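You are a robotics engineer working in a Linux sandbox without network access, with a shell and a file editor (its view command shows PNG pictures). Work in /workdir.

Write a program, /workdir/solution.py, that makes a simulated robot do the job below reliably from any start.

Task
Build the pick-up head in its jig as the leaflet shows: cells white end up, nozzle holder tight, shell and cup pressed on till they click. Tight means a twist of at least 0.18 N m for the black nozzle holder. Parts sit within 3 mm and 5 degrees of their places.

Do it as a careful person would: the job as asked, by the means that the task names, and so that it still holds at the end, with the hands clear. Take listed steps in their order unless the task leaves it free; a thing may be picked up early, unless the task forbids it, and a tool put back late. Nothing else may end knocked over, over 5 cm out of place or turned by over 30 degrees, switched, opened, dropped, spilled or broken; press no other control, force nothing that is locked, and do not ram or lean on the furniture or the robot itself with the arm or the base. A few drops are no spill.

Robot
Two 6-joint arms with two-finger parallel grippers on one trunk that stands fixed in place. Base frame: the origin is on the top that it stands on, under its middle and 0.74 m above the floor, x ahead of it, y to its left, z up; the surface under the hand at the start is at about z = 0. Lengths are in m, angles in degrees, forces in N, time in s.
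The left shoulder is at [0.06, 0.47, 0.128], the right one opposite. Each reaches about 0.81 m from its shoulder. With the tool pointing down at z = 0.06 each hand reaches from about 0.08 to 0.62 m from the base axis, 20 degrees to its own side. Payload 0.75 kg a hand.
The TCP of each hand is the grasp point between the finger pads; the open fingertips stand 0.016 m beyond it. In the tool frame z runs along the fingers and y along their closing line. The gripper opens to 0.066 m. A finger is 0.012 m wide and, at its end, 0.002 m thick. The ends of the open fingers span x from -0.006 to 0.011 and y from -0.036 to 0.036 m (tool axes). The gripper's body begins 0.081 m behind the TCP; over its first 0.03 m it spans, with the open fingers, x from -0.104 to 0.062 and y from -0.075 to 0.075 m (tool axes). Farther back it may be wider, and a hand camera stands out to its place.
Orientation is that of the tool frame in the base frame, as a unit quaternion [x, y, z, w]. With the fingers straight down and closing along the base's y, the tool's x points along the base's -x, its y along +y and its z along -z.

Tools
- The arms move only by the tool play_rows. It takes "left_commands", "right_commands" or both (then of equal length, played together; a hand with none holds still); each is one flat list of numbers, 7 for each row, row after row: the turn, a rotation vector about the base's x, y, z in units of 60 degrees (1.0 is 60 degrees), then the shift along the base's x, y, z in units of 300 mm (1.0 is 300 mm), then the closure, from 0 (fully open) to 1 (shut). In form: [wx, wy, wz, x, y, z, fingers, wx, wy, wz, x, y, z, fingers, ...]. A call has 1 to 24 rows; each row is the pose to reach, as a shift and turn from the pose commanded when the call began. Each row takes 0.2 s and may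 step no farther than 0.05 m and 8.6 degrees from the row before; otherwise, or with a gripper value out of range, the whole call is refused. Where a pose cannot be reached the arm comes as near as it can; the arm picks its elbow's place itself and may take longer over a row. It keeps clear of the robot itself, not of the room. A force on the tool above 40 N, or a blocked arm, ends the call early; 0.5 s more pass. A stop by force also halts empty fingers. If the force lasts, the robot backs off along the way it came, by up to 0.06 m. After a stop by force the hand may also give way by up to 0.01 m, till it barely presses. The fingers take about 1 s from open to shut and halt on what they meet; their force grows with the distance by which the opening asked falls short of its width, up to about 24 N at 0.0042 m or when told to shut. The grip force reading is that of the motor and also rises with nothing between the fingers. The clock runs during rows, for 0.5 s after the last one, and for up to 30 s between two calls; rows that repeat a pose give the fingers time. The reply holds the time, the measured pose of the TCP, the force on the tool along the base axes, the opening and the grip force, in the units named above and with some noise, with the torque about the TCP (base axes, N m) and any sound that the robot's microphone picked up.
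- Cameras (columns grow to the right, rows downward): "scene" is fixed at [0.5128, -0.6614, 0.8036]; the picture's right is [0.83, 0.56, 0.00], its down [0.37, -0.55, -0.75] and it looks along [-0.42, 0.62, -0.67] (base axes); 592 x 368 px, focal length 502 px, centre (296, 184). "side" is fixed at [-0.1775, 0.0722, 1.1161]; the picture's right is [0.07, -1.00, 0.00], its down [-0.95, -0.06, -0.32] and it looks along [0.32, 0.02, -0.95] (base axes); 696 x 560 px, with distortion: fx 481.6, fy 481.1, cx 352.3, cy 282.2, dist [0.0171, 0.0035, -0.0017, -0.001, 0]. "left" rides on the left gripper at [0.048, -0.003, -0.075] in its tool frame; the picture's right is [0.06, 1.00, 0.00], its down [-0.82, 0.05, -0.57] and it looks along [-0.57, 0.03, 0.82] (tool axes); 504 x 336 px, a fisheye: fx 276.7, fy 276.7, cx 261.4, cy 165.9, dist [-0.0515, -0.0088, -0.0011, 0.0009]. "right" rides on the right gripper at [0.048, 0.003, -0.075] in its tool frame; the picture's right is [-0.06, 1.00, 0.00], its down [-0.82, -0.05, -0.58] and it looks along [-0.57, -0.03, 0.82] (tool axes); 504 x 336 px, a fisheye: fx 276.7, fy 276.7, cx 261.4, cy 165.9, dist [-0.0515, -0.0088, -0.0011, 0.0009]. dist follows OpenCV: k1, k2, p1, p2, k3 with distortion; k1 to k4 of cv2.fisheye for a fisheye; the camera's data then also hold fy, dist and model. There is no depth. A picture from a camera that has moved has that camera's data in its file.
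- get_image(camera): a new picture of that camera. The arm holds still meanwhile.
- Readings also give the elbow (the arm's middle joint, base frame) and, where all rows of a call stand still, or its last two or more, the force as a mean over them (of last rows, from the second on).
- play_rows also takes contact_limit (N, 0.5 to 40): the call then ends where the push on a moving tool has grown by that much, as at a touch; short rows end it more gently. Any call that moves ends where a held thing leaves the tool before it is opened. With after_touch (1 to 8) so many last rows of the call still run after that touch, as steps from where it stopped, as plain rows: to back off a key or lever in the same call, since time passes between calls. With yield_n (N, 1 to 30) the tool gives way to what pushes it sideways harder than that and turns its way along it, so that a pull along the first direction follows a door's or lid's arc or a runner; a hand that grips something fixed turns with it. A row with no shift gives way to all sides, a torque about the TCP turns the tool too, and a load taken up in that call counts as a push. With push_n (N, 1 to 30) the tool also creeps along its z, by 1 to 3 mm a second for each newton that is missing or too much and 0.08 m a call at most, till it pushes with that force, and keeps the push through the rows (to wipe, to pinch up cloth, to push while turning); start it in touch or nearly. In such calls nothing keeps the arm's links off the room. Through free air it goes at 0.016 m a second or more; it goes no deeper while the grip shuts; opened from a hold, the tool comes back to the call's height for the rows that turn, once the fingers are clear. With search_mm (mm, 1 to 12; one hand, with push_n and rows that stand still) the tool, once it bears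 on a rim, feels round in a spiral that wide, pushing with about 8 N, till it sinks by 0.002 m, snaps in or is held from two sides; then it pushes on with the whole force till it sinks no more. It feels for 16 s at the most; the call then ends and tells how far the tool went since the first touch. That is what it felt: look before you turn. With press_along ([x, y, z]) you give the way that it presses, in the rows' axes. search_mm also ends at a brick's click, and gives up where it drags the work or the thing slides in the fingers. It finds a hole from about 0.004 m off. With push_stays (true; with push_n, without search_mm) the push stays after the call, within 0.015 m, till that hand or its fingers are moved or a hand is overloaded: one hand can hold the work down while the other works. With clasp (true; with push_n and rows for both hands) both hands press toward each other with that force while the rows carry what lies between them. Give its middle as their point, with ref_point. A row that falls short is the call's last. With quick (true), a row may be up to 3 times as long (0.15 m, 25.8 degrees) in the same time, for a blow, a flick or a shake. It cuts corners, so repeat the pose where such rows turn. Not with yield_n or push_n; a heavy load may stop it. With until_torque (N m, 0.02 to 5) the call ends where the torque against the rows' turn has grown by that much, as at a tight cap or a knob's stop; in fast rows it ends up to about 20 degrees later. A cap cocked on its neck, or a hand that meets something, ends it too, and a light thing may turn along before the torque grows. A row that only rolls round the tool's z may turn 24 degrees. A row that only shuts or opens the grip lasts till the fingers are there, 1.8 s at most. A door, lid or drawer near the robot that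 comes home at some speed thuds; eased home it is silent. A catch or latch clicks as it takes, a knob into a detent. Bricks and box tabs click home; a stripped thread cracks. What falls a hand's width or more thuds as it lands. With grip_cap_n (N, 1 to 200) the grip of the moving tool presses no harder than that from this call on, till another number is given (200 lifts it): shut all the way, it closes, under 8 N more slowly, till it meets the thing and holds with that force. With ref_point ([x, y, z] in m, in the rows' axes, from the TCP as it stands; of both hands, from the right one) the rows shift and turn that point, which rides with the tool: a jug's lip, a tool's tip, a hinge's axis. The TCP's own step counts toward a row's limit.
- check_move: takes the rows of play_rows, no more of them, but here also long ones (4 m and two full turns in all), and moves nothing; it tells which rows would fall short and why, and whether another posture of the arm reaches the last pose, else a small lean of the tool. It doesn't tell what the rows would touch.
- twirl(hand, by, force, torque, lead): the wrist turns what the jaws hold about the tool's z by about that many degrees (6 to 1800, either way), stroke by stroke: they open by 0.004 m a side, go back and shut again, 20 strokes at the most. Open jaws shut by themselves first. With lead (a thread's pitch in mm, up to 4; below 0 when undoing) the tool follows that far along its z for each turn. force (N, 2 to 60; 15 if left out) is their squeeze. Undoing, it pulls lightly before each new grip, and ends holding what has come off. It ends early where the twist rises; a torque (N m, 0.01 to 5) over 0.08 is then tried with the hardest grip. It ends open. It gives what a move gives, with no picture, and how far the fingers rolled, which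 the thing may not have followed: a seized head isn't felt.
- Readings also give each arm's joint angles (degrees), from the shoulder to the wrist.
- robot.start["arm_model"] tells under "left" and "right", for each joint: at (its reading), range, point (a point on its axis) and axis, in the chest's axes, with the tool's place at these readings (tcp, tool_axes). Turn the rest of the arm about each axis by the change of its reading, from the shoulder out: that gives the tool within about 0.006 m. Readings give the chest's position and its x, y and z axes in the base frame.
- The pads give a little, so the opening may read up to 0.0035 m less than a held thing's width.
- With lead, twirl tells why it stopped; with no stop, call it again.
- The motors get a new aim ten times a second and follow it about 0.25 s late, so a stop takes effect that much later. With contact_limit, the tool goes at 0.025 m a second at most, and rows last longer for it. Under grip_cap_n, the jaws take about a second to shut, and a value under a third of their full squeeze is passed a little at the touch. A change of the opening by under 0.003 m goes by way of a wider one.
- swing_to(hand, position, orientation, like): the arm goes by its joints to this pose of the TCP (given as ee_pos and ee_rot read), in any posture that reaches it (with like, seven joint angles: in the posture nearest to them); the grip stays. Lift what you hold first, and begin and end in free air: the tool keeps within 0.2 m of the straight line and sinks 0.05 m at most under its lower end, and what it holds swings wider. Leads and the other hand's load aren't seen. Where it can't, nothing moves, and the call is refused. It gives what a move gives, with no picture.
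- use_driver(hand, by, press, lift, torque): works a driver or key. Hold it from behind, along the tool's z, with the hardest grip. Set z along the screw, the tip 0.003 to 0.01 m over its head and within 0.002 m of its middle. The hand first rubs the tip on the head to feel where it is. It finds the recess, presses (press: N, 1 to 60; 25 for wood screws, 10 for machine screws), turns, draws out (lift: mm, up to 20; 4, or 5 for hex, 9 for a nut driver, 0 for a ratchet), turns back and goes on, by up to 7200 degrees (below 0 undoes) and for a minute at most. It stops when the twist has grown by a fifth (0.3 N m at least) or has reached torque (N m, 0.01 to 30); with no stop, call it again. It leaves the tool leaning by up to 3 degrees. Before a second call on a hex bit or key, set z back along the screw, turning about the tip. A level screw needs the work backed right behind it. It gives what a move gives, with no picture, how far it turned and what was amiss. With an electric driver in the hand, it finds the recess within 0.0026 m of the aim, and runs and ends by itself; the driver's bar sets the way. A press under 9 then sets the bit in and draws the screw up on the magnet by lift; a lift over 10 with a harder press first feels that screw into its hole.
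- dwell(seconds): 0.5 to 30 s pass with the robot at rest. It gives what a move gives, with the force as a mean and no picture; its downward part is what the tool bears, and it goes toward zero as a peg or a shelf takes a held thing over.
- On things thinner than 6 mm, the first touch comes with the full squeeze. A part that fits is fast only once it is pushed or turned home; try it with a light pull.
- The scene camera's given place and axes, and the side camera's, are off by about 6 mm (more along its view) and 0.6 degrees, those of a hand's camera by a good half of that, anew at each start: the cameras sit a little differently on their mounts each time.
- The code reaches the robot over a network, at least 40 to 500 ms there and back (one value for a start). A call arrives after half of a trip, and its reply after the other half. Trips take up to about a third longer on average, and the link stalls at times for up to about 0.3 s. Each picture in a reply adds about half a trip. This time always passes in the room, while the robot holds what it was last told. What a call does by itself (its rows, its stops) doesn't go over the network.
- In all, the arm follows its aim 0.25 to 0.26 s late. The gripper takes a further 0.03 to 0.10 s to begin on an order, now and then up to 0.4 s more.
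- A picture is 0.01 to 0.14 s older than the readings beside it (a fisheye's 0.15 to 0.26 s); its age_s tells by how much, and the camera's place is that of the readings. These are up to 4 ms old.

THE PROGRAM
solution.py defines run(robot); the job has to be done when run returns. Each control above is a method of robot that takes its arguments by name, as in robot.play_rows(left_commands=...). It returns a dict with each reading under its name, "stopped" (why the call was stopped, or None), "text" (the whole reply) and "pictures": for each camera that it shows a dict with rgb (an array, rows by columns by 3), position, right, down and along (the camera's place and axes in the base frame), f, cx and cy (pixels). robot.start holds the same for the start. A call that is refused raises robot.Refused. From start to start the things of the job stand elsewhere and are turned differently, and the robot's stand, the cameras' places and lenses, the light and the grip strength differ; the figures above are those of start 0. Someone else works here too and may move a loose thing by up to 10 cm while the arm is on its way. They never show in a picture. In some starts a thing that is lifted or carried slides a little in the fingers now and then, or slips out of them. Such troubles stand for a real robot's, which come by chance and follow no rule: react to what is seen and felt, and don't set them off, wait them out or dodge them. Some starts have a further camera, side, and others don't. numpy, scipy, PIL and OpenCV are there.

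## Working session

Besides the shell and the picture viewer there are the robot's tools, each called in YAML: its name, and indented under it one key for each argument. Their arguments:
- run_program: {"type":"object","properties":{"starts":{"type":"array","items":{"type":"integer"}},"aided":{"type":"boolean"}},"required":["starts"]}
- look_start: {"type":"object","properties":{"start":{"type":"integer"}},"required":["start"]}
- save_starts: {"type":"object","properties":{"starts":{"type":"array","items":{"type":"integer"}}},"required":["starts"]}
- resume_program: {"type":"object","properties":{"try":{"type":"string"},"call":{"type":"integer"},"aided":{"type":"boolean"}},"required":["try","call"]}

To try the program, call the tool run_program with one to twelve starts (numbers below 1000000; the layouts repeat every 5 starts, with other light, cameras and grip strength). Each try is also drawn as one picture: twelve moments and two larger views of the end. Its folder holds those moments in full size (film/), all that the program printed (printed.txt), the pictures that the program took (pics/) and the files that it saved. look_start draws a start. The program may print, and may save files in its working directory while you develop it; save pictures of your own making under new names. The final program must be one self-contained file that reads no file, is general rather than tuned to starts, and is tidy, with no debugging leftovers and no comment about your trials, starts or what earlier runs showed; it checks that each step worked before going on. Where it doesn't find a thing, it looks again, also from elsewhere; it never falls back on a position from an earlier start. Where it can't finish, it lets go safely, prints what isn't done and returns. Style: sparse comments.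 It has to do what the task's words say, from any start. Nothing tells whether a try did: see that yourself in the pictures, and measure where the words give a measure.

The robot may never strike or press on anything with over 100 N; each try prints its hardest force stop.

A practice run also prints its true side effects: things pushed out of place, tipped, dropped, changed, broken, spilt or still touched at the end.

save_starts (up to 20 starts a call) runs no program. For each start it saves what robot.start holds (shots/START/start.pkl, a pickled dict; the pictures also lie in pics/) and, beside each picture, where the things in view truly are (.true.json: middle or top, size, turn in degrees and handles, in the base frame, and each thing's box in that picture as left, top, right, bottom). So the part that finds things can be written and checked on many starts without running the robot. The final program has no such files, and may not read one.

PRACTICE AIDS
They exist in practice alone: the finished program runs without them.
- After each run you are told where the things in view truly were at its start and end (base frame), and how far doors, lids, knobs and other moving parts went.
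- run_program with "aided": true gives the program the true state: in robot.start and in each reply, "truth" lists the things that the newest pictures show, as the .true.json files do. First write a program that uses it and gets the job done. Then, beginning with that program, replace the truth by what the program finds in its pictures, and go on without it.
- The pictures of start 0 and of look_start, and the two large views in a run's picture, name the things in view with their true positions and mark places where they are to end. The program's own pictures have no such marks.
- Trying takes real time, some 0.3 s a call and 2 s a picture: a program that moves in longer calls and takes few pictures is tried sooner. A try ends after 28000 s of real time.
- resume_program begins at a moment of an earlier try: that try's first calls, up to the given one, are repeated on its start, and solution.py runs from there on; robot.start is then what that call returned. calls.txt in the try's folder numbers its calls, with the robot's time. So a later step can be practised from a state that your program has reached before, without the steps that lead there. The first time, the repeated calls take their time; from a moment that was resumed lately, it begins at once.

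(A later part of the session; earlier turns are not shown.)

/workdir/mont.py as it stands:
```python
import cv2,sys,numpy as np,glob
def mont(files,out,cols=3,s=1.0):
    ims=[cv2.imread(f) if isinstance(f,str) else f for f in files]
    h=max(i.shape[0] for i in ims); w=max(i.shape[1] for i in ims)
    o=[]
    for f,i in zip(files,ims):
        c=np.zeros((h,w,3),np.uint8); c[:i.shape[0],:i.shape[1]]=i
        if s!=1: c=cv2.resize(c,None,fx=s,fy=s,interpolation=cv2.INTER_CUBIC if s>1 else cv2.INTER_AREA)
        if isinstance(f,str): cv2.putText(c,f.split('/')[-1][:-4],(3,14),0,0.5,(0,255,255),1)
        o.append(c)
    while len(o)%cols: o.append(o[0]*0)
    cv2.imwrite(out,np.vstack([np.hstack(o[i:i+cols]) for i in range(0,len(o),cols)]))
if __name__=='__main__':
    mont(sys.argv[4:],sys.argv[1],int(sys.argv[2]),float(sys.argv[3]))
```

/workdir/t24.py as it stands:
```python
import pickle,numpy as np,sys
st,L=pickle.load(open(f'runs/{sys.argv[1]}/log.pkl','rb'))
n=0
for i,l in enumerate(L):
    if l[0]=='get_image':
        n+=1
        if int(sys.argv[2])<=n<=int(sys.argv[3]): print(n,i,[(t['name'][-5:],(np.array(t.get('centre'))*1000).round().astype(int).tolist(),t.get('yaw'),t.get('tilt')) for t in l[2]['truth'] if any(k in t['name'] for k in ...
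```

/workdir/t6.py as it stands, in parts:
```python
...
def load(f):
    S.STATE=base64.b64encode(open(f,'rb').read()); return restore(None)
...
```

View /workdir/v/a.png

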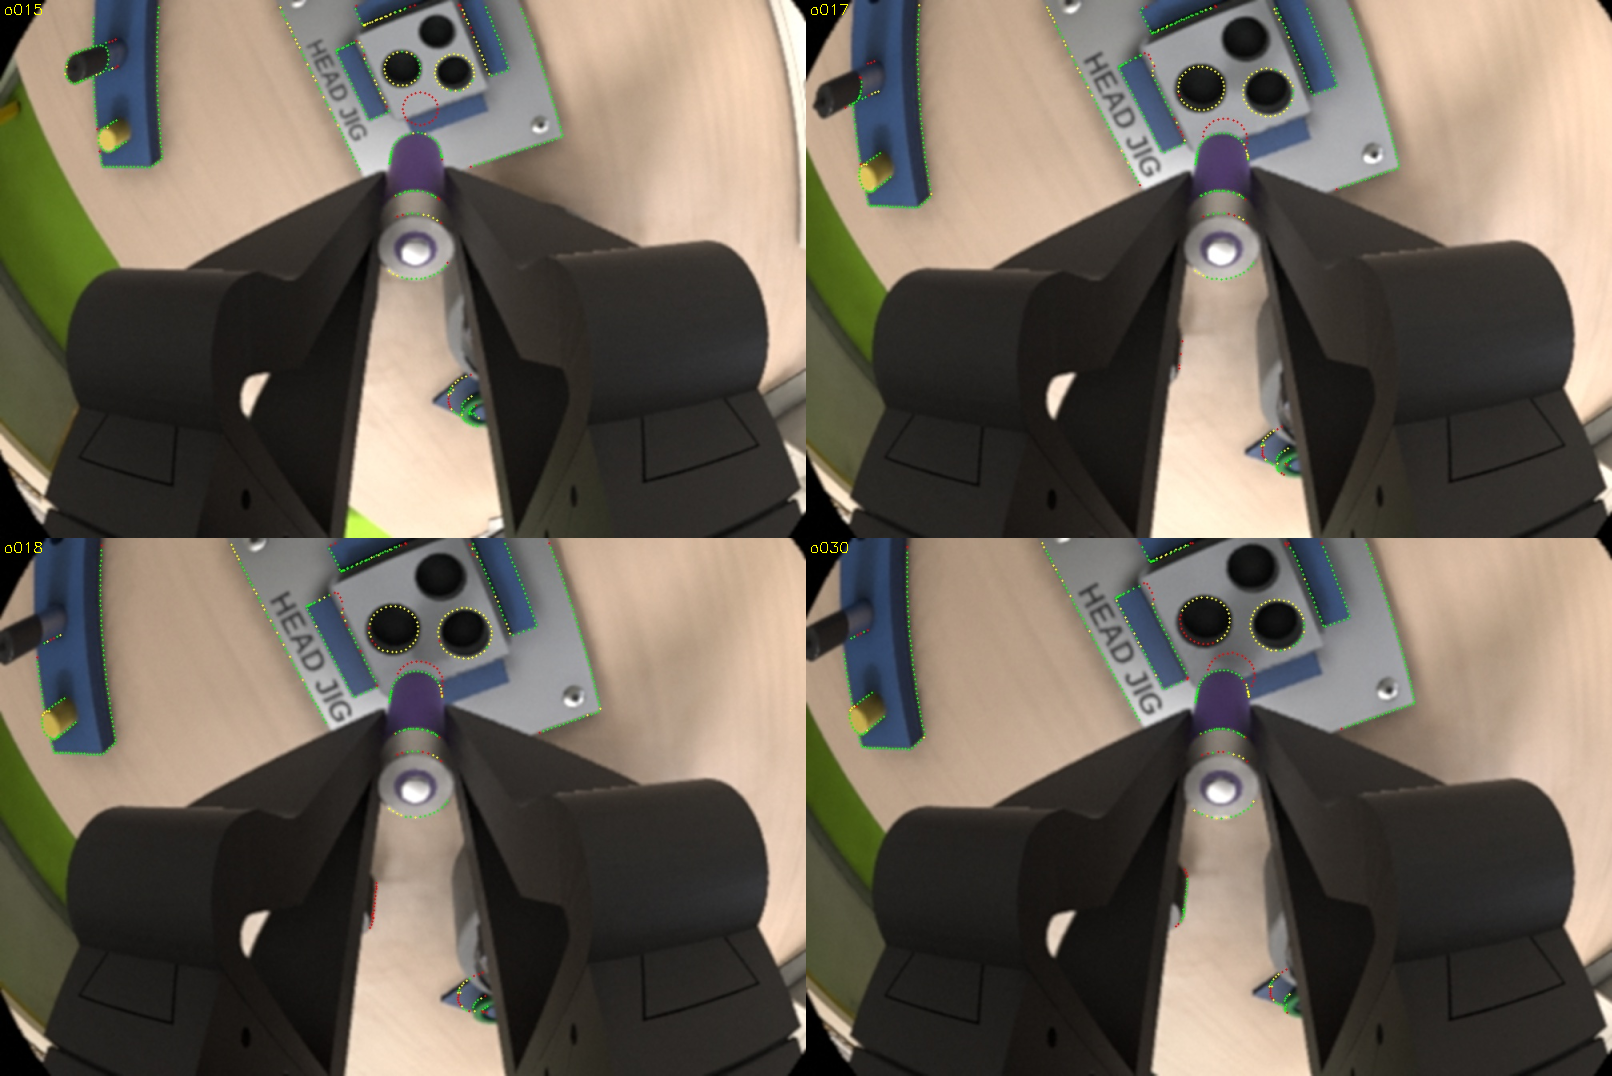

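```bash
cd /workdir && grep -v "sink\|route" runs/043_start7/say.txt | cut -c1-190 | sed 's/None |//g; s/  */ /g' | sed -n 1,75p
```

```text
leaflet 755.9891261450276 1 0.23000000000000012 0.10000000000000037 0.04999999999999993
== checkpoint 0 call 32 t 59.1
pick cell left 1.14 lean 19.999999999999993 yaw 241.9544653966597
 look11 c34 [-0.49 1.67 -0.54 0.24 -0.01 -0.18] rack:0.99 shel:0.91 pump:0.57 cell:0.76 cell:0.78 filt:0.77 
 look12 c36 [-0.14 0.15 0.15 0.02 -0.01 -0.14] rack:0.95 shel:0.89 cell:0.86 pump:0.63 cell:0.89 filt:0.69 
 look13 c41 [ 0.03 -0.17 -0.22 0. 0.01 -0.02] rack:0.97 shel:0.00 cell:0.88 cell:0.91 pump:0.59 filt:0.80 
 held 0.0132 21.9 [-12.09 -0. 40.24] [19.61 0. ]
 look14 c49 [ 0.2 -0.02 -0.07 0.03 -0.09 -0.02] cell:0.63 rack:0.92 shel:0.94 cell:0.91 held [-11.48 0.08 39.7 ] [19.52 -0.1 ]
insert cell 0.01
 look15 c51 [ 1.02 -1.18 -0.85 -0.15 0. 0.17] cell:0.65 jig:0.99 end :1.00 nozz:0.90 held [-11.38 0.17 39.63] [19.57 -0.22]
 look16 c53 [-0.34 -0.42 -0.07 -0.01 0.03 0.1 ] cell:0.82 jig:0.95 end :0.97 nozz:0.93 held [-11.45 0.27 39.8 ] [19.63 -0.33]
 look17 c55 [-0.47 -0.06 -0.14 -0.04 0.1 -0.04] cell:0.70 jig:0.99 end :0.94 nozz:0.89 held [-11.61 0.33 39.82] [19.82 -0.46]
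 look18 c58 [ 0.65 0.14 -0.21 0. 0.01 0.01] cell:0.73 jig:0.95 end :0.95 nozz:0.90 held [-11.66 0.32 40.04] [19.82 -0.51]
 step [0.16 0.57 3.68] [-0.8 0.7 1.1] 
 step [-0.41 -0.26 2.6 ] [-0.1 -0.6 1.2] 
 step [-0.39 -0.7 2.04] [-0.5 -0.7 2.1] 
 step [-0.71 -0.3 0.74] [ 0.8 -0.8 3.3] 
 step [-0.28 -0.62 -1.06] [-0.2 -0.1 1.7] 
 step [-0.6 -0.42 -1.66] [ 0.5 -1.3 2.1] 
 step [-0.68 -0.68 -3.62] [ 0.2 -0.7 2.4] 
 step [-0.55 -0.6 -4.45] [ 0. -1.2 1.9] 
 step [-0.34 -0.32 -5.85] [-0.4 -0.5 2.3] 
 step [-0.42 -0.75 -7.31] [-0.1 -1.5 2.6] 
 step [-0.52 -0.56 -7.81] [-0.1 -1.2 2.4] 
 step [ -0.2 -0.87 -10.01] [ 0.2 -2. 2.5] 
 look19 c79 [ 0.1 0.26 0.58 -0.18 -0.05 -0.13] jig:0.86 end :0.70 nozz:0.96 
 merits [0.8 0.81 0.79 0.47 0.56 0.54]
 result [-0.14 0.17 1.41 -0.36 -0.24 0. ] [([0.003, 0.338, 0.029], 0), ([0.15, 0.099, 0.039], 0)]
== checkpoint 1 call 79 t None
pick cell left 6.85 lean 36.0 yaw 211.79118495388403
 look20 c81 [-0.86 0.34 0.42 0.04 0.02 0.13] rack:0.96 shel:0.84 cell:1.00 
 look21 c83 [ 0.02 0.13 -0.04 -0.02 -0.05 -0.1 ] rack:0.97 shel:0.97 cell:1.00 
 look22 c87 [ 0.2 -0.09 -0.34 0.04 -0.1 0.1 ] rack:0.99 shel:0.93 cell:0.78 
 held 0.0132 22.3 [-19.36 -0. 36.52] [33.77 0. ]
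 look23 c96 [ 0.08 -0.01 0.08 -0.01 0.02 -0.05] cell:0.80 rack:0.93 shel:0.94 held [-18.37 0.06 35.98] [33.32 0.08]
insert cell 0.06
 look24 c98 [-0.59 -0.73 -0.58 -0.2 -0.08 0.24] jig:0.95 rack:0.97 end :0.73 nozz:0.80 filt:0.95 held [-18.37 0.06 35.98] [33.32 0.08]
 slid? None [-18.37 0.06 35.98] [33.32 0.08]
 slid? None [-18.37 0.06 35.98] [33.32 0.08]
 look25 c100 [-0.27 -0.68 0.33 -0.03 0.02 0.01] jig:0.97 rack:1.00 end :0.82 nozz:0.89 filt:0.80 held [-18.37 0.06 35.98] [33.32 0.08]
 slid? None [-18.37 0.06 35.98] [33.32 0.08]
 slid? None [-18.37 0.06 35.98] [33.32 0.08]
 look26 c102 [ 0.27 0.67 -0.14 0.01 0.04 -0.04] cell:0.91 jig:0.96 rack:0.96 end :0.71 nozz:0.89 cell:1.00 held [-15.14 -0.01 45.85] [30.4 -0.1]
 look27 c105 [ 0.21 0.1 -0.36 -0.02 0.02 0.01] cell:0.83 jig:0.99 rack:0.78 end :0.67 nozz:0.95 cell:0.70 held [-29.87 0.21 71. ] [29.86 0.12]
 step [ 0.23 0.76 -28.68] [ 1.3 -9.3 -1.2] 
 look28 c113 [ 0.11 -0.23 0.27 0.18 -0.05 -0.17] jig:0.89 end :0.83 nozz:0.98 cell:0.76 
 merits [0.21 0. 0. 0. 0. 0. ]
 result False [([0.15, 0.083, 0.05], 20), ([0.15, 0.101, 0.04], 5)]
 look29 c115 [-0.95 0.28 0.41 0.19 0.14 -0.17] jig:0.78 rack:0.93 end :0.51 nozz:0.89 seal:0.45 cell:0.65 filt:1.00 
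 merits [0.17 0.16 0. 0. 0. 0. ]
 result False [([0.15, 0.083, 0.05], 20), ([0.15, 0.101, 0.04], 5)]
 look30 c117 [-0.56 0.5 -0.16 0.1 -0.04 0.15] jig:0.86 rack:0.96 end :0.52 shel:0.00 nozz:0.98 cell:0.65 filt:0.91 
 merits [0. 0. 0. 0. 0. 0.]
 result False [([0.15, 0.083, 0.05], 20), ([0.15, 0.101, 0.04], 5)]
 look31 c119 [0.59 0.13 0.16 0.06 0.08 0.09] rack:0.98 jig:0.78 shel:0.88 end :0.00 nozz:0.79 cell:0.65 pump:0.87 filt:1.00 
 look32 c122 [ 0.73 -0.35 -0.02 -0.2 -0.1 0.12] rack:0.97 jig:0.82 shel:0.87 end :0.65 pump:0.79 filt:0.85 cell:0.93 
 look33 c124 [ 0.22 -0.34 0.14 -0.03 -0.1 0.01] rack:1.00 jig:0.91 end :0.69 nozz:0.95 pump:0.86 cell:0.91 
 look34 c126 [-0.02 -0.36 0.45 -0.09 0.03 -0.2 ] rack:1.00 jig:0.94 end :0.67 nozz:0.94 cell:0.79 
 look35 c128 [ 0.02 -0.01 -0.11 -0.09 0.05 -0.02] jig:1.00 end :0.58 nozz:0.86 seal:0.76 cell:0.00 
 look36 c132 [ 0.82 -0.62 0.12 -0.18 -0.1 0.16] seal:0.74 nozz:0.92 cup:0.95 
 look37 c135 [-0.1 0.14 -0.29 0.05 -0.08 -0.1 ] seal:0.84 cup:0.83 
 look38 c137 [-0.34 0.21 0. -0.04 0.11 0.08] seal:0.78 nozz:1.00 cup:1.00 
 look39 c139 [-0.23 0.18 0.43 0.03 0.05 0. ] end :0.64 seal:0.85 nozz:0.86 cell:0.79 
 look40 c141 [-0.36 -0.17 0.34 0.08 0.1 -0.1 ] jig:0.94 end :0.67 seal:0.86 nozz:0.89 cell:0.61 
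TROUBLE the cell is nowhere to be seen call 141
 look41 c151 [-0.44 0.72 -0.72 0.5 0.15 -0.1 ] rack:0.98 jig:0.78 shel:0.82 end :0.44 nozz:0.87 cell:0.77 pump:1.00 filt:1.00 
 look42 c154 [ 0.35 -0.16 0.28 -0.37 -0.14 0.26] rack:0.98 jig:0.81 shel:0.84 end :0.66 pump:0.82 filt:1.00 cell:0.82 
 look43 c156 [-0.04 -0.27 0.36 -0.01 -0.03 -0.17] rack:0.99 jig:0.91 end :0.77 nozz:0.88 pump:0.93 cell:0.83 filt:0.94 
 look44 c158 [ 0.04 -0.25 0.02 -0.03 -0.03 -0.09] rack:1.00 jig:0.94 end :0.71 nozz:0.93 cell:0.71 
 look45 c160 [ 0.05 0.02 0.08 -0.09 0.16 0.23] jig:0.99 end :0.63 nozz:0.88 seal:0.78 
 look46 c164 [ 0.46 -0.33 -0.11 -0.14 -0.21 0.1 ] seal:0.71 nozz:0.90 cup:0.95 
 look47 c167 [-0.19 0.42 -0.51 0.05 -0.01 -0.01] seal:0.86 cup:0.83 
 look48 c169 [ 0.01 -0.03 0.2 -0.06 0.07 -0.05] seal:0.78 nozz:0.98 cup:1.00 
 look49 c171 [-0.24 0.27 0.12 0.1 0.09 0.01] end :0.70 seal:0.87 nozz:0.95 cell:0.79 
 look50 c173 [-0.04 -0.27 0.05 0.07 0.06 -0.05] jig:0.97 end :0.57 seal:0.80 nozz:0.90 cell:0.54 
```

```bash
cd /workdir && python3 t24.py 043_start7 22 28 cell; python3 mont.py v/a.png 2 0.7 runs/043_start7/o023.jpg runs/043_start7/o024.jpg runs/043_start7/o025.jpg runs/043_start7/o026.jpg runs/043_start7/o027.jpg runs/043_start7/o028.jpg; python3 - <<'E'
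import pickle
st,L=pickle.load(open('runs/043_start7/log.pkl','rb'))
for i in range(94,112):
    r=L[i][2]; print(i+1,L[i][0],r.get('left_opening'),r.get('left_wrist_force'),r.get('stopped'),[l for l in r['text'].split('\n') if not l.startswith(('left_', 'right_', 'chest', 't:', 'left joints', 'right joints'))])
E
```

```text
22 86 [(' cell', [3, 338, 29], 93.0, 0), (' cell', [150, 99, 39], 132.0, 0)]
23 95 [(' cell', [2, 336, 61], 93.0, 0), (' cell', [150, 99, 39], 132.0, 0)]
24 97 [(' cell', [150, 79, 113], 150.0, 1), (' cell', [150, 99, 39], 132.0, 0)]
25 99 [(' cell', [149, 80, 91], 150.0, 0), (' cell', [150, 99, 39], 132.0, 0)]
26 101 [(' cell', [149, 81, 70], 151.0, 0), (' cell', [150, 99, 39], 132.0, 0)]
27 104 [(' cell', [150, 75, 63], 152.0, 3), (' cell', [150, 99, 39], 132.0, 0)]
28 112 [(' cell', [150, 83, 50], 150.0, 20), (' cell', [150, 101, 40], 132.0, 5)]
95 play_rows 0.0132 [0.3, 1.2, -4.1] None []
96 get_image None None None ['taken']
97 play_rows 0.0132 [-1.2, 9.5, -0.8] None []
98 get_image None None None ['taken']
99 play_rows 0.0132 [0.0, -1.5, 2.5] None []
100 get_image None None None ['taken']
101 play_rows 0.0132 [1.0, -1.2, 2.2] None []
102 get_image None None None ['taken']
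103 play_rows 0.0132 [0.5, -3.4, 0.1] None []
104 play_rows 0.0132 [0.3, -4.0, -0.3] None []
105 get_image None None None ['taken']
106 play_rows 0.0132 [1.1, -10.0, -0.8] None []
107 play_rows 0.0132 [1.3, -9.3, -1.2] None []
108 play_rows 0.0132 [-0.2, -0.6, 0.4] None []
109 play_rows 0.0213 [0.0, 1.4, -0.2] None []
110 play_rows 0.0213 [-0.3, -1.7, -3.3] None []
111 play_rows 0.0661 [-0.3, -3.8, -1.8] None []
112 play_rows 0.0661 [0.1, -6.6, 0.4] None []
```

View /workdir/v/a.png

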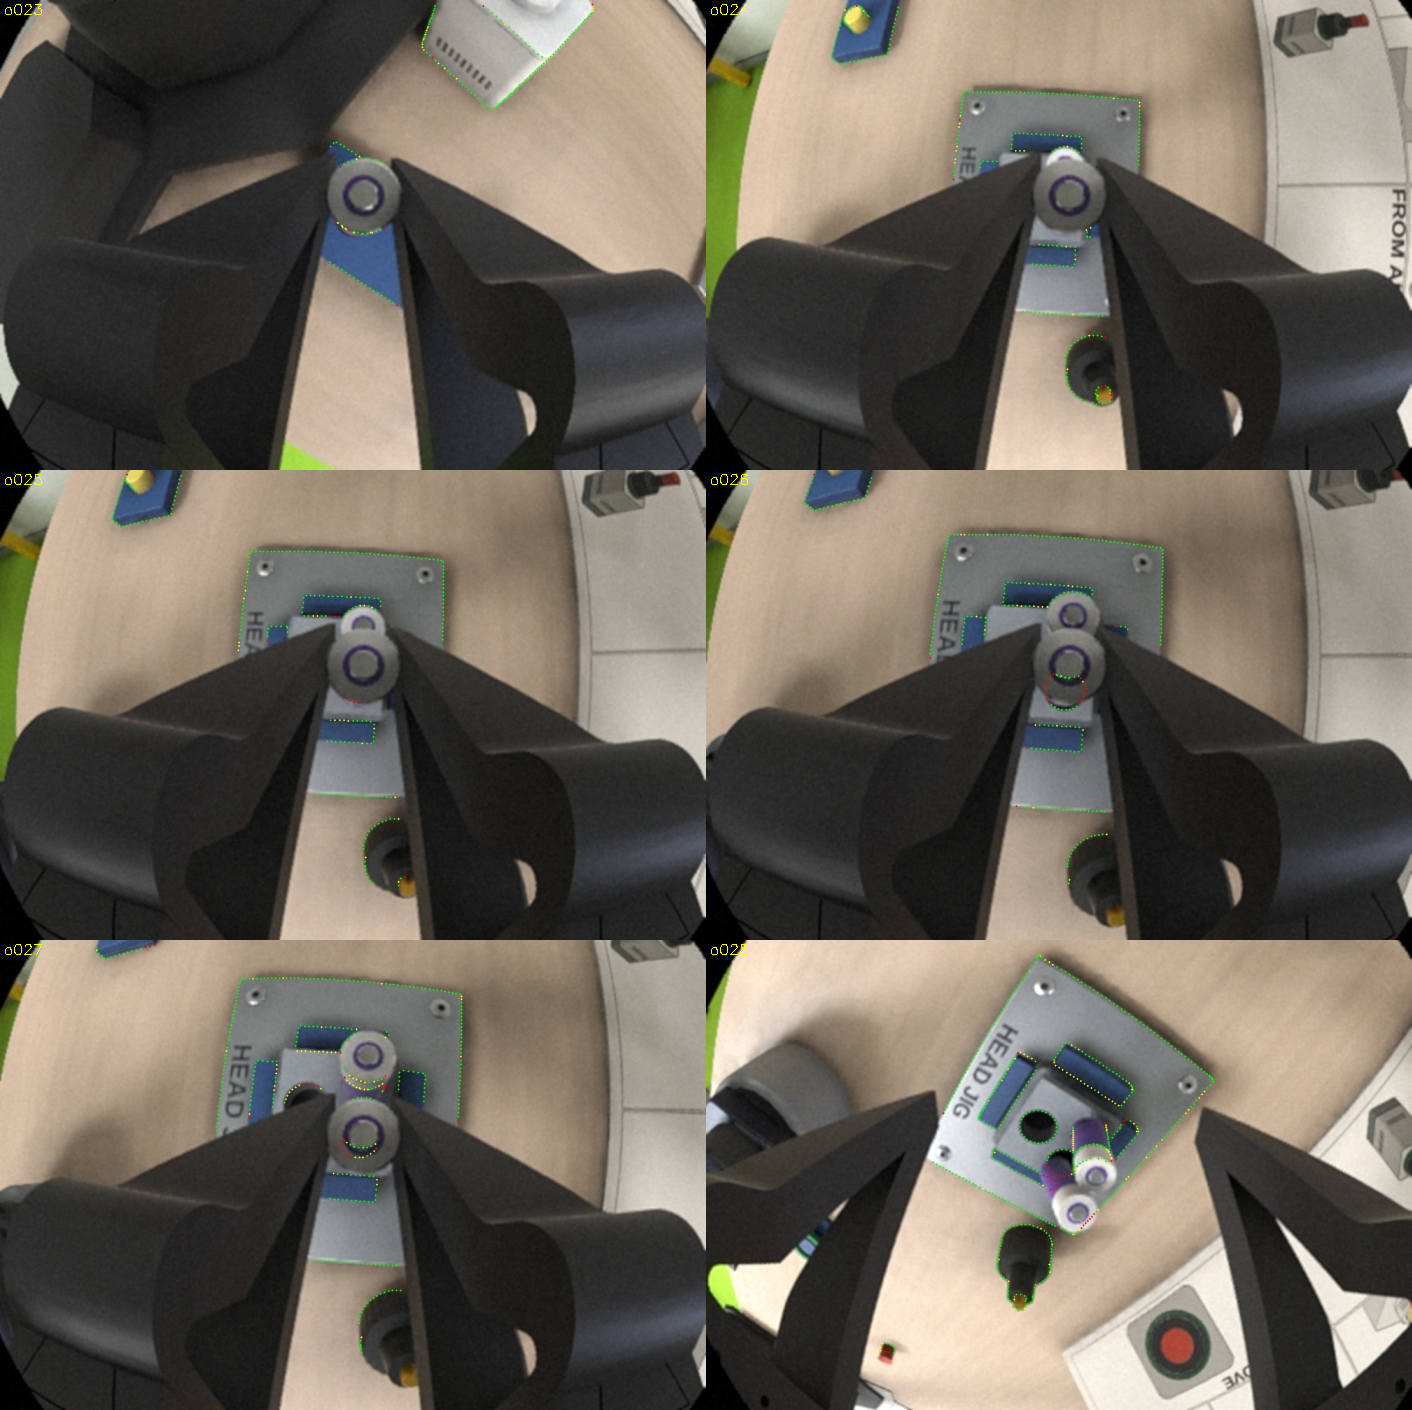

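```bash
cd /workdir && grep -v "sink\|route" runs/043_start2/say.txt | cut -c1-190 | sed 's/None |//g; s/  */ /g' | awk '/ step| roll/{l=$0;n++;next}{if(n){print l, "("n")"; n=0}; print}' | sed -n 16,100p | cut -c1-160
```

```text
 step [ 0.36 -1.62 -1.02] [ 0. -1.7 4.5]  (7)
 look20 c89 [-0.07 -0.1 0.02 -0.03 0.02 -0.04] cell:0.66 jig:0.93 end :0.84 nozz:0.88 held [-11.91 -0.02 41.17] [19.47 -0.03]
 step [ 0.17 -0.95 -8.54] [0.1 1.8 3. ]  (12)
 look21 c112 [ 0.23 0.33 0.89 -0.1 -0.11 -0.1 ] jig:0.87 end :0.66 nozz:0.95 
 merits [0.73 0.73 0.44 0.45 0.49 0.5 ]
 result [-0.05 0.24 1.25 -0.46 -0.01 0. ] [([0.003, 0.338, 0.029], 0), ([0.15, 0.099, 0.039], 0)]
== checkpoint 1 call 112 t None
pick cell left 6.64 lean 36.0 yaw 211.70775816278473
 look22 c114 [-0.4 0.3 0.12 0.08 0.13 0.01] rack:0.96 shel:0.85 cell:1.00 
 look23 c116 [-0.08 0.73 -0.06 -0.04 -0. -0.01] rack:0.96 shel:0.87 cell:0.96 
 look24 c120 [-0.29 -0.08 -0.42 -0.02 -0.1 0.07] rack:0.96 shel:0.91 cell:0.84 
 held 0.0131 31.8 [-19.7 -0. 36.77] [33.73 0. ]
 look25 c128 [ 0.08 -0.27 0.18 -0.05 0.04 -0.08] cell:0.76 rack:0.91 shel:0.73 held [-19.28 -0.05 36.54] [33.75 0.05]
insert cell 0.06
 look26 c130 [ 0.37 -0.88 -0.91 -0.04 0.01 0.11] cell:0.00 jig:0.99 rack:0.90 end :0.76 nozz:0.80 filt:1.00 held [-19.28 -0.05 36.54] [33.75 0.05]
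 slid? 0.4444444444444444 [-19.28 -0.05 36.54] [33.75 0.05]
 slid? None [-19.28 -0.05 36.54] [33.75 0.05]
 look27 c132 [-0.26 -0.28 0.04 -0.06 0.04 0.01] jig:0.94 rack:0.97 end :0.78 nozz:0.91 filt:0.93 held [-19.28 -0.05 36.54] [33.75 0.05]
 slid? 0.6111111111111112 [-22.19 0.04 32.44] [32.86 0.11]
 look28 c134 [ 0.09 -0.38 0.08 0.14 0.01 -0.09] jig:0.95 rack:1.00 end :0.78 nozz:1.00 cell:0.50 held [-22.19 0.04 32.44] [32.86 0.11]
 slid? None [-22.19 0.04 32.44] [32.86 0.11]
 slid? None [-22.19 0.04 32.44] [32.86 0.11]
 look29 c137 [-0.06 0.35 0.08 0.06 0.03 0.03] jig:0.96 rack:0.93 end :0.79 nozz:0.96 cell:0.40 held [-22.19 0.04 32.44] [32.86 0.11]
 slid? None [-22.19 0.04 32.44] [32.86 0.11]
 slid? None [-22.19 0.04 32.44] [32.86 0.11]
 step [-0.37 0.36 2.19] [-1.8 8. 6.4]  (4)
 look30 c152 [ 0.02 -0.02 -0.09 -0.07 -0.05 -0.03] jig:0.88 rack:0.97 end :0.88 nozz:0.96 cell:0.00 held [-22.19 0.04 32.44] [32.86 0.11]
 slid? None [-22.19 0.04 32.44] [32.86 0.11]
 slid? 0.42424242424242425 [-22.19 0.04 32.44] [32.86 0.11]
 step [-0.05 0.46 2.24] [-0.6 1.3 5.2]  (4)
 look31 c167 [0.06 0.12 0.06 0.03 0.03 0.01] jig:0.86 rack:0.97 end :0.88 nozz:0.95 cell:0.00 held [-22.19 0.04 32.44] [32.86 0.11]
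 slid? None [-22.19 0.04 32.44] [32.86 0.11]
 slid? None [-22.19 0.04 32.44] [32.86 0.11]
 step [ 0.06 -0.5 2.29] [ 0.1 -1.6 5.7]  (5)
 look32 c181 [ 0.17 0.11 -0.06 0.02 -0.01 -0.1 ] jig:0.86 rack:0.97 end :0.88 nozz:0.93 cell:0.00 held [-22.19 0.04 32.44] [32.86 0.11]
 slid? None [-22.19 0.04 32.44] [32.86 0.11]
 slid? None [-22.19 0.04 32.44] [32.86 0.11]
 step [ 0.01 -0.33 2.28] [-0.8 2.7 3.1]  (4)
 look33 c194 [0.09 0.04 0.04 0.01 0.01 0.02] jig:0.85 rack:0.97 end :0.92 nozz:0.93 cell:0.00 held [-22.19 0.04 32.44] [32.86 0.11]
 slid? None [-22.19 0.04 32.44] [32.86 0.11]
 slid? None [-22.19 0.04 32.44] [32.86 0.11]
 step [-0.12 0.48 2.25] [-0.2 3. 5.3]  (4)
 look34 c216 [-0.12 -0.13 -0.04 -0.01 0.05 0.05] jig:0.87 rack:0.97 end :0.83 nozz:0.95 cell:0.00 held [-22.19 0.04 32.44] [32.86 0.11]
 slid? None [-22.19 0.04 32.44] [32.86 0.11]
 slid? None [-22.19 0.04 32.44] [32.86 0.11]
 step [-0.78 -0.01 2.25] [-0.1 -4.3 7.1]  (3)
 look35 c230 [-0. 0.02 0.05 0.04 0.02 -0.01] jig:0.87 rack:0.93 end :0.92 nozz:0.94 cell:0.00 held [-22.19 0.04 32.44] [32.86 0.11]
 slid? None [-22.19 0.04 32.44] [32.86 0.11]
 slid? None [-22.19 0.04 32.44] [32.86 0.11]
 step [0.08 1.16 2.36] [-1.5 7.3 3. ]  (3)
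 look36 c249 [0.01 0.1 0.07 0.05 0.03 0.03] jig:0.86 rack:0.96 end :0.88 nozz:0.94 cell:0.00 held [-22.19 0.04 32.44] [32.86 0.11]
 slid? None [-22.19 0.04 32.44] [32.86 0.11]
 slid? None [-22.19 0.04 32.44] [32.86 0.11]
 step [-0.24 0.38 2.33] [-0.8 2.2 5.6]  (3)
 look37 c261 [ 0.06 -0.14 -0.06 -0.06 -0.08 -0.04] jig:0.85 rack:1.00 end :0.92 nozz:0.96 cell:0.00 held [-22.19 0.04 32.44] [32.86 0.11]
 slid? None [-22.19 0.04 32.44] [32.86 0.11]
 slid? None [-22.19 0.04 32.44] [32.86 0.11]
 step [-0.17 0.75 2.25] [-1.3 4. 4.9]  (3)
 look38 c284 [-0.04 0. -0.14 0. 0.01 -0.03] jig:0.85 rack:0.96 end :0.92 nozz:0.97 cell:0.00 held [-22.19 0.04 32.44] [32.86 0.11]
 slid? None [-22.19 0.04 32.44] [32.86 0.11]
 slid? None [-22.19 0.04 32.44] [32.86 0.11]
 step [-0.16 0.59 2.1 ] [-1.2 1.5 5.4]  (3)
 look39 c297 [-0.09 0.05 0.11 0.02 0.04 0.06] jig:0.87 rack:0.96 end :0.88 nozz:0.97 cell:0.00 held [-22.19 0.04 32.44] [32.86 0.11]
 slid? None [-22.19 0.04 32.44] [32.86 0.11]
 slid? None [-22.19 0.04 32.44] [32.86 0.11]
 step [-0.79 -0.53 2.51] [-0.3 1.9 4.7]  (3)
 look40 c310 [ 0.11 0.03 -0.01 -0.02 -0.01 0.03] jig:0.87 rack:0.93 end :0.88 nozz:0.96 cell:0.00 held [-22.19 0.04 32.44] [32.86 0.11]
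 slid? None [-22.19 0.04 32.44] [32.86 0.11]
 slid? None [-22.19 0.04 32.44] [32.86 0.11]
 step [ 0.19 -0.24 2.28] [ 1.1 -6.4 8.3]  (3)
 look41 c334 [ 0.02 -0.15 -0.12 -0.07 -0.02 -0.02] jig:0.86 rack:1.00 end :0.92 nozz:0.96 cell:0.00 held [-22.19 0.04 32.44] [32.86 0.11]
 slid? None [-22.19 0.04 32.44] [32.86 0.11]
 slid? None [-22.19 0.04 32.44] [32.86 0.11]
 step [-0.32 -0.17 2.3 ] [ 0.6 -3.5 4.8]  (2)
 look42 c347 [-0.08 0.06 0.12 0.04 0.06 -0.05] jig:0.87 rack:0.96 end :0.93 nozz:1.00 cell:0.00 held [-22.19 0.04 32.44] [32.86 0.11]
 slid? None [-22.19 0.04 32.44] [32.86 0.11]
 slid? None [-22.19 0.04 32.44] [32.86 0.11]
 step [0.05 0.25 2.35] [0.1 2.4 4.3]  (4)
 look43 c361 [ 0.08 0.03 0.02 0.02 -0.02 0.03] jig:0.88 rack:0.97 end :0.83 nozz:0.94 cell:0.00 held [-22.19 0.04 32.44] [32.86 0.11]
 slid? None [-22.19 0.04 32.44] [32.86 0.11]
 slid? None [-22.19 0.04 32.44] [32.86 0.11]
 step [-0.24 0.12 2.41] [-0.4 -0.7 4.7]  (4)
 look44 c374 [-0.1 0.04 0.06 0.01 0.03 0.06] jig:0.89 rack:1.00 end :0.89 nozz:0.97 cell:0.00 held [-22.19 0.04 32.44] [32.86 0.11]
 slid? None [-22.19 0.04 32.44] [32.86 0.11]
 slid? None [-22.19 0.04 32.44] [32.86 0.11]
```

```bash
cd /workdir && grep -v "sink\|route\|slid" runs/043_start2/say.txt | cut -c1-190 | sed 's/None |//g; s/  */ /g' | awk '/ step| roll/{l=$0;n++;next}{if(n){print l, "("n")"; n=0}; print}' | sed -n '/TROUBLE/,/checkpoint 2/p' | cut -c1-160; echo ------12;  grep -v "sink\|route" runs/043_start12/say.txt | cut -c1-190 | sed 's/None |//g; s/  */ /g' | awk '/ step| roll/{l=$0;n++;next}{if(n){print l, "("n")"; n=0}; print}' | sed -n '/checkpoint 3/,$p' | head -50 | cut -c1-160
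```

```text
TROUBLE the cell does not go in call 381
set down cell 1.2472257424851803 [120. -30. 0.]
 look45 c384 [ 1.2 0.92 -0.09 0.23 -0.28 0.21] cell:0.37 jig:0.88 rack:0.97 end :0.83 nozz:0.92 seal:0.78 pump:0.89 filt:1.00 held [-22.19 0.04 32.44] [32.86 0.
 look46 c386 [-0.18 -0.19 0.02 -0.11 0.06 0.02] cell:0.24 jig:0.96 rack:0.88 end :0.79 seal:0.71 filt:0.94 held [-22.19 0.04 32.44] [32.86 0.11]
 look47 c388 [ 0.13 0.09 -0.29 0.01 -0.01 -0.03] cell:0.13 jig:0.90 rack:0.93 end :0.62 seal:0.66 held [-22.19 0.04 32.44] [32.86 0.11]
 look48 c390 [-0.24 -0.12 -0.38 0.05 -0.02 0.02] cell:0.17 jig:0.95 rack:0.71 end :0.81 seal:0.74 held [-22.19 0.04 32.44] [32.86 0.11]
 look49 c393 [-0.23 -0.13 -0.26 0.03 -0. -0.03] cell:0.27 jig:0.93 end :0.87 seal:0.69 held [-22.19 0.04 32.44] [32.86 0.11]
 step [0.24 0.03 2.39] [-0.6 1.5 4.7]  (4)
pick cell left 0.09 lean 0.0 yaw 329.62119761054436
 look50 c406 [-0.15 -0.24 1.35 -0.25 0.04 -0.15] jig:0.74 end :0.91 seal:0.76 nozz:0.67 cell:0.82 cell:0.00 
 look51 c408 [-0.19 0.15 0. 0.02 -0.07 0.01] jig:0.83 end :0.90 seal:0.73 cell:0.64 cell:0.00 
 look52 c412 [-0.19 -0.16 0.02 -0.08 -0.02 0.02] jig:0.93 end :0.96 seal:0.76 cell:0.52 
 held 0.0131 32.2 [ 1.9 -0. 43.15] [0.2 0. ]
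 look53 c421 [ 0.24 0.21 0.11 0.04 -0.13 -0.07] cell:0.80 jig:0.85 end :0.89 seal:0.72 nozz:0.67 cell:0.00 held [ 1.73 -0.19 42.68] [0.63 0.34]
insert cell 0.08
 look54 c423 [-0.44 -0.74 0.02 -0.03 0.27 0.13] cell:0.77 jig:0.84 end :0.74 cell:0.00 cup:1.00 held [ 1.86 -0.25 42.39] [0.76 0.48]
 look55 c425 [-0.08 0.35 -0.15 -0. 0.03 -0.02] cell:0.73 jig:0.91 end :0.87 nozz:0.60 cell:0.00 held [ 1.86 -0.24 42.26] [0.83 0.5 ]
 look56 c427 [-0.17 0.11 0.1 -0.04 0.03 -0.07] cell:0.83 jig:0.88 end :0.89 nozz:0.95 cell:0.00 held [ 2.06 -0.25 42.16] [0.67 0.54]
 look57 c431 [ 0.35 0. 0.02 -0.02 0.09 0.02] cell:0.79 jig:0.85 end :0.94 nozz:0.89 cell:0.00 held [ 2.13 -0.24 41.99] [0.68 0.55]
 step [ 0.05 -0.49 -8.69] [ 0. -1.6 1.2]  (11)
 look58 c450 [ 0.33 0.17 -0.34 -0.02 -0.12 0.01] jig:0.72 end :0.84 nozz:0.89 cell:0.00 
 merits [0.69 0.72 0.22 0.27 0.27 0. ]
 result [-0.19 0.19 1.32 -0.31 -0.42 0. ] [([0.15, 0.08, 0.039], 0), ([0.148, 0.128, 0.025], 118)]
== checkpoint 2 call 450 t None
------12
== checkpoint 3 call 167 t None
pick shell left 2.5 lean 27.999999999999993 yaw 260.73043236312003
 look39 c169 [-0.36 0.12 0.11 0.1 0.12 -0.26] rack:0.97 shel:0.97 
 look40 c171 [-0.09 -0.2 -0.16 0.01 -0.01 0.06] rack:0.97 shel:0.95 
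 look41 c176 [ 0.08 0.04 -0.26 -0.02 0.04 -0.02] rack:0.97 shel:0.92 
 held 0.0449 32.9 [-8.54 0. 45.66] [27.2 -0. ]
 look42 c184 [ 0.2 0.05 -0.01 0.01 -0.07 0.02] shel:0.91 rack:0.96 held [-8.48 -0.07 46.29] [26.74 0.07]
insert shell 0.01
 look43 c186 [-0.15 -0.24 0.21 -0.13 -0.2 0.22] shel:0.94 jig:1.00 rack:0.93 nozz:0.93 held [-8.53 0.01 46.26] [26.78 0.02]
 look44 c188 [-0.22 -0.08 -0.18 0.02 0.07 0.05] shel:0.96 jig:0.99 rack:0.92 nozz:0.93 held [-8.56 0.06 46.23] [26.81 -0.03]
 look45 c190 [ 0.26 0.12 -0.1 0.08 0.04 0.08] shel:0.92 jig:0.96 rack:1.00 nozz:0.93 held [-8.6 0.08 46.19] [26.8 -0.02]
 look46 c191 [ 0.02 -0.04 -0.07 -0. 0. 0.02] shel:0.94 jig:0.99 rack:1.00 nozz:0.94 held [-8.63 0.11 46.15] [26.82 -0.02]
 step [-0.95 -2.17 30.12] [-1.5 -5.1 25. ]  (4)
 feel the left tool went since the first touch: [-0.0031, -0.0004, 0.0002]
 look47 c197 [-0.03 -0.14 -0.04 -0.01 0.01 -0.04] shel:0.71 jig:0.94 rack:1.00 nozz:0.92 held [-4.86 -0.98 45.17] [22.6 2.77]
 step [-4.5 -1.55 26.41] [-5.5 1.8 33.5]  (6)
 feel stopped in row 2 (left hand): it sank and bears again, or is held from two sides; the commanded pose is now the measured one | the left tool went since th
 look48 c206 [-0.12 0.19 0.15 0.03 0.07 -0.08] shel:0.78 jig:0.91 nozz:0.90 held [-4.54 -2.22 43.07] [22.48 4.67]
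 step [-2.42 -1.37 -1.3 ] [-7. -2.8 7.4]  (7)
 feel the left tool went since the first touch: [-0.0002, 0.0013, 0.0001]
 look49 c242 [ 0.41 -0.06 0.02 -0.04 -0.03 0.02] shel:0.76 jig:0.92 nozz:0.92 held [-4.49 -2.67 42.76] [22.58 4.83]
 step [-3.5 -1.16 -0.54] [-10.6 -4.1 8.4]  (3)
 feel the left tool went since the first touch: [-0.0026, 0.002, 0.0006]
 look50 c262 [-0.08 -0.05 0.09 -0. 0.05 -0. ] shel:0.88 jig:0.92 nozz:0.88 held [-4.24 -2.74 42.71] [22.44 4.75]
 step [-2.52 -1.47 -0.55] [-6.2 -6.7 10.8]  (6)
 feel the left tool went since the first touch: [-0.0026, 0.0016, 0.0003]
 look51 c291 [-0.11 0.31 0.01 0.09 0.01 -0.06] shel:0.79 jig:0.92 nozz:0.91 held [-4.03 -2.75 42.66] [22.07 4.6 ]
 step [-3.27 -1.09 -0.38] [-11.1 -6.8 10. ]  (5)
 feel the left tool went since the first touch: [-0.0015, 0.0018, 0.0005]
 look52 c321 [-0.02 -0.12 0.09 -0.07 0.04 0.06] shel:0.77 jig:0.72 nozz:0.91 held [-3.81 -2.69 42.68] [21.8 4.43]
 step [-3.3 -1.13 0.23] [-13.3 -0.9 6.1]  (3)
 feel the left tool went since the first touch: [-0.0024, 0.0022, 0.0006]
 look53 c341 [ 0.1 -0.03 -0.03 -0.01 -0.01 0.06] shel:0.82 jig:0.94 nozz:0.90 held [-3.69 -2.61 42.72] [21.78 4.27]
 step [-3.06 -0.6 -0.36] [-10.4 -1.1 7.2]  (7)
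 feel the left tool went since the first touch: [-0.0026, 0.0021, 0.0004]
 look54 c372 [ 0.1 0.34 -0.05 0.1 0.01 -0.06] shel:0.75 jig:0.90 nozz:0.90 held [-3.53 -2.56 42.71] [21.68 4.12]
 step [-4.14 -1.53 -0.51] [-16.5 -2.7 12.2]  (3)
 feel the left tool went since the first touch: [-0.002, 0.0027, 0.0008]
 look55 c399 [-0.28 -0.29 0.11 -0.06 0.04 -0.04] shel:0.71 jig:0.82 nozz:0.90 held [-3.49 -2.48 42.62] [21.54 3.98]
 step [-2.39 -0.56 -0.25] [-9.1 0.3 8.5]  (4)
 feel the left tool went since the first touch: [-0.0024, 0.0025, 0.0004]
 look56 c433 [ 0.19 0.22 -0.14 0.09 -0.03 -0. ] shel:0.74 jig:0.75 nozz:0.93 held [-3.53 -2.41 42.54] [21.57 3.83]
 step [-4.27 -1.13 -0.3 ] [-17.4 -4.9 14.2]  (4)
 feel the left tool went since the first touch: [-0.0039, 0.003, 0.0009]
 look57 c454 [-0.01 -0.36 0.11 -0.12 -0.03 0.02] shel:0.77 jig:0.90 nozz:0.87 held [-3.62 -2.3 42.48] [21.74 3.72]
 step [-2.36 -2.01 -0.07] [-6.7 -1.7 6.9]  (2)
 feel the left tool went since the first touch: [-0.0012, 0.0019, 0.0003]
 look58 c483 [-0.08 0.24 0.05 0.07 0.01 -0.02] shel:0.74 jig:0.86 nozz:0.93 held [-3.4 -2.26 42.52] [21.5 3.6]
 step [-5.19 -1.98 -0.25] [-19.5 -5.5 10.6]  (3)
 feel the left tool went since the first touch: [-0.0024, 0.0029, 0.0007]
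```

```bash
cd /workdir && python3 t24.py 043_start12 19 48 cell pump shell | cut -c1-220 | awk 'NR%1==0' | sed -n '1p;8,30p'; grep -v "route" runs/043_start12/say.txt | cut -c1-190 | sed 's/None |//g; s/  */ /g' | sed -n '/look45/,/look47/p'; python3 mont.py v/a.png 2 0.7 runs/043_start12/o038.jpg runs/043_start12/o043.jpg runs/043_start12/o045.jpg runs/043_start12/o046.jpg
```

```text
19 75 [(' cell', [3, 338, 29], 93.0, 0), (' cell', [150, 99, 39], 132.0, 0), (' pump', [7, 248, 30], 93.0, 0), ('shell', [104, 336, 35], -98.0, 0)]
26 96 [(' cell', [148, 81, 70], 150.0, 0), (' cell', [150, 99, 39], 132.0, 0), (' pump', [7, 247, 30], 93.0, 0), ('shell', [104, 336, 35], -98.0, 0)]
27 99 [(' cell', [149, 81, 64], 150.0, 0), (' cell', [150, 99, 39], 132.0, 0), (' pump', [7, 247, 30], 93.0, 0), ('shell', [104, 336, 35], -98.0, 0)]
28 118 [(' cell', [150, 80, 39], 149.0, 0), (' cell', [150, 99, 39], 132.0, 0), (' pump', [7, 247, 30], 93.0, 0), ('shell', [104, 336, 35], -98.0, 0)]
29 121 [(' cell', [150, 80, 39], 149.0, 0), (' cell', [150, 99, 39], 132.0, 0), (' pump', [7, 247, 30], 93.0, 0), ('shell', [104, 336, 35], -98.0, 0)]
30 123 [(' cell', [150, 80, 39], 149.0, 0), (' cell', [150, 99, 39], 132.0, 0), (' pump', [7, 247, 30], 93.0, 0), ('shell', [104, 336, 35], -98.0, 0)]
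31 127 [(' cell', [150, 80, 39], 149.0, 0), (' cell', [150, 99, 39], 132.0, 0), (' pump', [7, 247, 30], 93.0, 0), ('shell', [104, 336, 35], -98.0, 0)]
32 135 [(' cell', [150, 80, 39], 149.0, 0), (' cell', [150, 99, 39], 132.0, 0), (' pump', [6, 247, 62], 93.0, 0), ('shell', [104, 336, 35], -98.0, 0)]
33 138 [(' cell', [150, 80, 39], 149.0, 0), (' cell', [150, 99, 39], 132.0, 0), (' pump', [132, 90, 115], -80.0, 1), ('shell', [104, 336, 35], -98.0, 0)]
34 140 [(' cell', [150, 80, 39], 149.0, 0), (' cell', [150, 99, 39], 132.0, 0), (' pump', [132, 91, 94], -81.0, 1), ('shell', [104, 336, 35], -98.0, 0)]
35 142 [(' cell', [150, 80, 39], 149.0, 0), (' cell', [150, 99, 39], 132.0, 0), (' pump', [132, 92, 72], -80.0, 1), ('shell', [104, 336, 35], -98.0, 0)]
36 145 [(' cell', [150, 80, 39], 149.0, 0), (' cell', [150, 99, 39], 132.0, 0), (' pump', [132, 91, 65], -80.0, 1), ('shell', [104, 336, 35], -98.0, 0)]
37 164 [(' cell', [150, 80, 39], 149.0, 0), (' cell', [150, 100, 39], 132.0, 0), (' pump', [131, 90, 40], -79.0, 0), ('shell', [104, 336, 35], -98.0, 0)]
38 166 [(' cell', [150, 80, 39], 149.0, 0), (' cell', [150, 100, 39], 132.0, 0), (' pump', [131, 90, 40], -79.0, 0), ('shell', [104, 336, 35], -98.0, 0)]
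39 168 [(' cell', [150, 80, 39], 149.0, 0), (' cell', [150, 100, 39], 132.0, 0), (' pump', [131, 90, 40], -79.0, 0), ('shell', [104, 336, 35], -98.0, 0)]
40 170 [(' cell', [150, 80, 39], 149.0, 0), (' cell', [150, 100, 39], 132.0, 0), (' pump', [131, 90, 40], -79.0, 0), ('shell', [104, 336, 35], -98.0, 0)]
41 175 [(' cell', [150, 80, 39], 149.0, 0), (' cell', [150, 100, 39], 132.0, 0), (' pump', [131, 90, 40], -79.0, 0), ('shell', [104, 336, 35], -98.0, 0)]
42 183 [(' cell', [150, 80, 39], 149.0, 0), (' cell', [150, 100, 39], 132.0, 0), (' pump', [131, 90, 40], -79.0, 0), ('shell', [104, 335, 80], -98.0, 0)]
43 185 [(' cell', [150, 80, 39], 149.0, 0), (' cell', [150, 100, 39], 132.0, 0), (' pump', [131, 90, 40], -79.0, 0), ('shell', [148, 89, 125], -90.0, 1)]
44 187 [(' cell', [150, 80, 39], 149.0, 0), (' cell', [150, 100, 39], 132.0, 0), (' pump', [131, 90, 40], -79.0, 0), ('shell', [148, 91, 104], -90.0, 0)]
45 189 [(' cell', [150, 80, 39], 149.0, 0), (' cell', [150, 99, 39], 132.0, 0), (' pump', [130, 89, 39], -79.0, 3), ('shell', [146, 90, 94], -91.0, 1)]
46 190 [(' cell', [150, 80, 39], 149.0, 0), (' cell', [150, 99, 39], 132.0, 0), (' pump', [130, 89, 39], -79.0, 3), ('shell', [146, 90, 94], -91.0, 1)]
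47 196 [(' cell', [150, 80, 39], 149.0, 0), (' cell', [150, 100, 39], 132.0, 0), (' pump', [128, 90, 40], -83.0, 9), ('shell', [144, 89, 92], -92.0, 6)]
48 205 [(' cell', [150, 81, 39], 144.0, 0), (' cell', [151, 100, 39], 132.0, 0), (' pump', [132, 90, 40], -79.0, 4), ('shell', [147, 90, 78], -90.0, 3)]
 look45 c190 [ 0.26 0.12 -0.1 0.08 0.04 0.08] shel:0.92 jig:0.96 rack:1.00 nozz:0.93 held [-8.6 0.08 46.19] [26.8 -0.02]
 look46 c191 [ 0.02 -0.04 -0.07 -0. 0. 0.02] shel:0.94 jig:0.99 rack:1.00 nozz:0.94 held [-8.63 0.11 46.15] [26.82 -0.02]
 step [-1.65 0.2 31.01] [-1.2 -3.9 21.4] 
 step [-1.66 -0.35 30.72] [-0.1 -2.8 21.5] 
 step [-1.3 -0.56 30.54] [-0.5 -3.6 22.5] 
 step [-0.95 -2.17 30.12] [-1.5 -5.1 25. ] 
 feel the left tool went since the first touch: [-0.0031, -0.0004, 0.0002]
 look47 c197 [-0.03 -0.14 -0.04 -0.01 0.01 -0.04] shel:0.71 jig:0.94 rack:1.00 nozz:0.92 held [-4.86 -0.98 45.17] [22.6 2.77]
```

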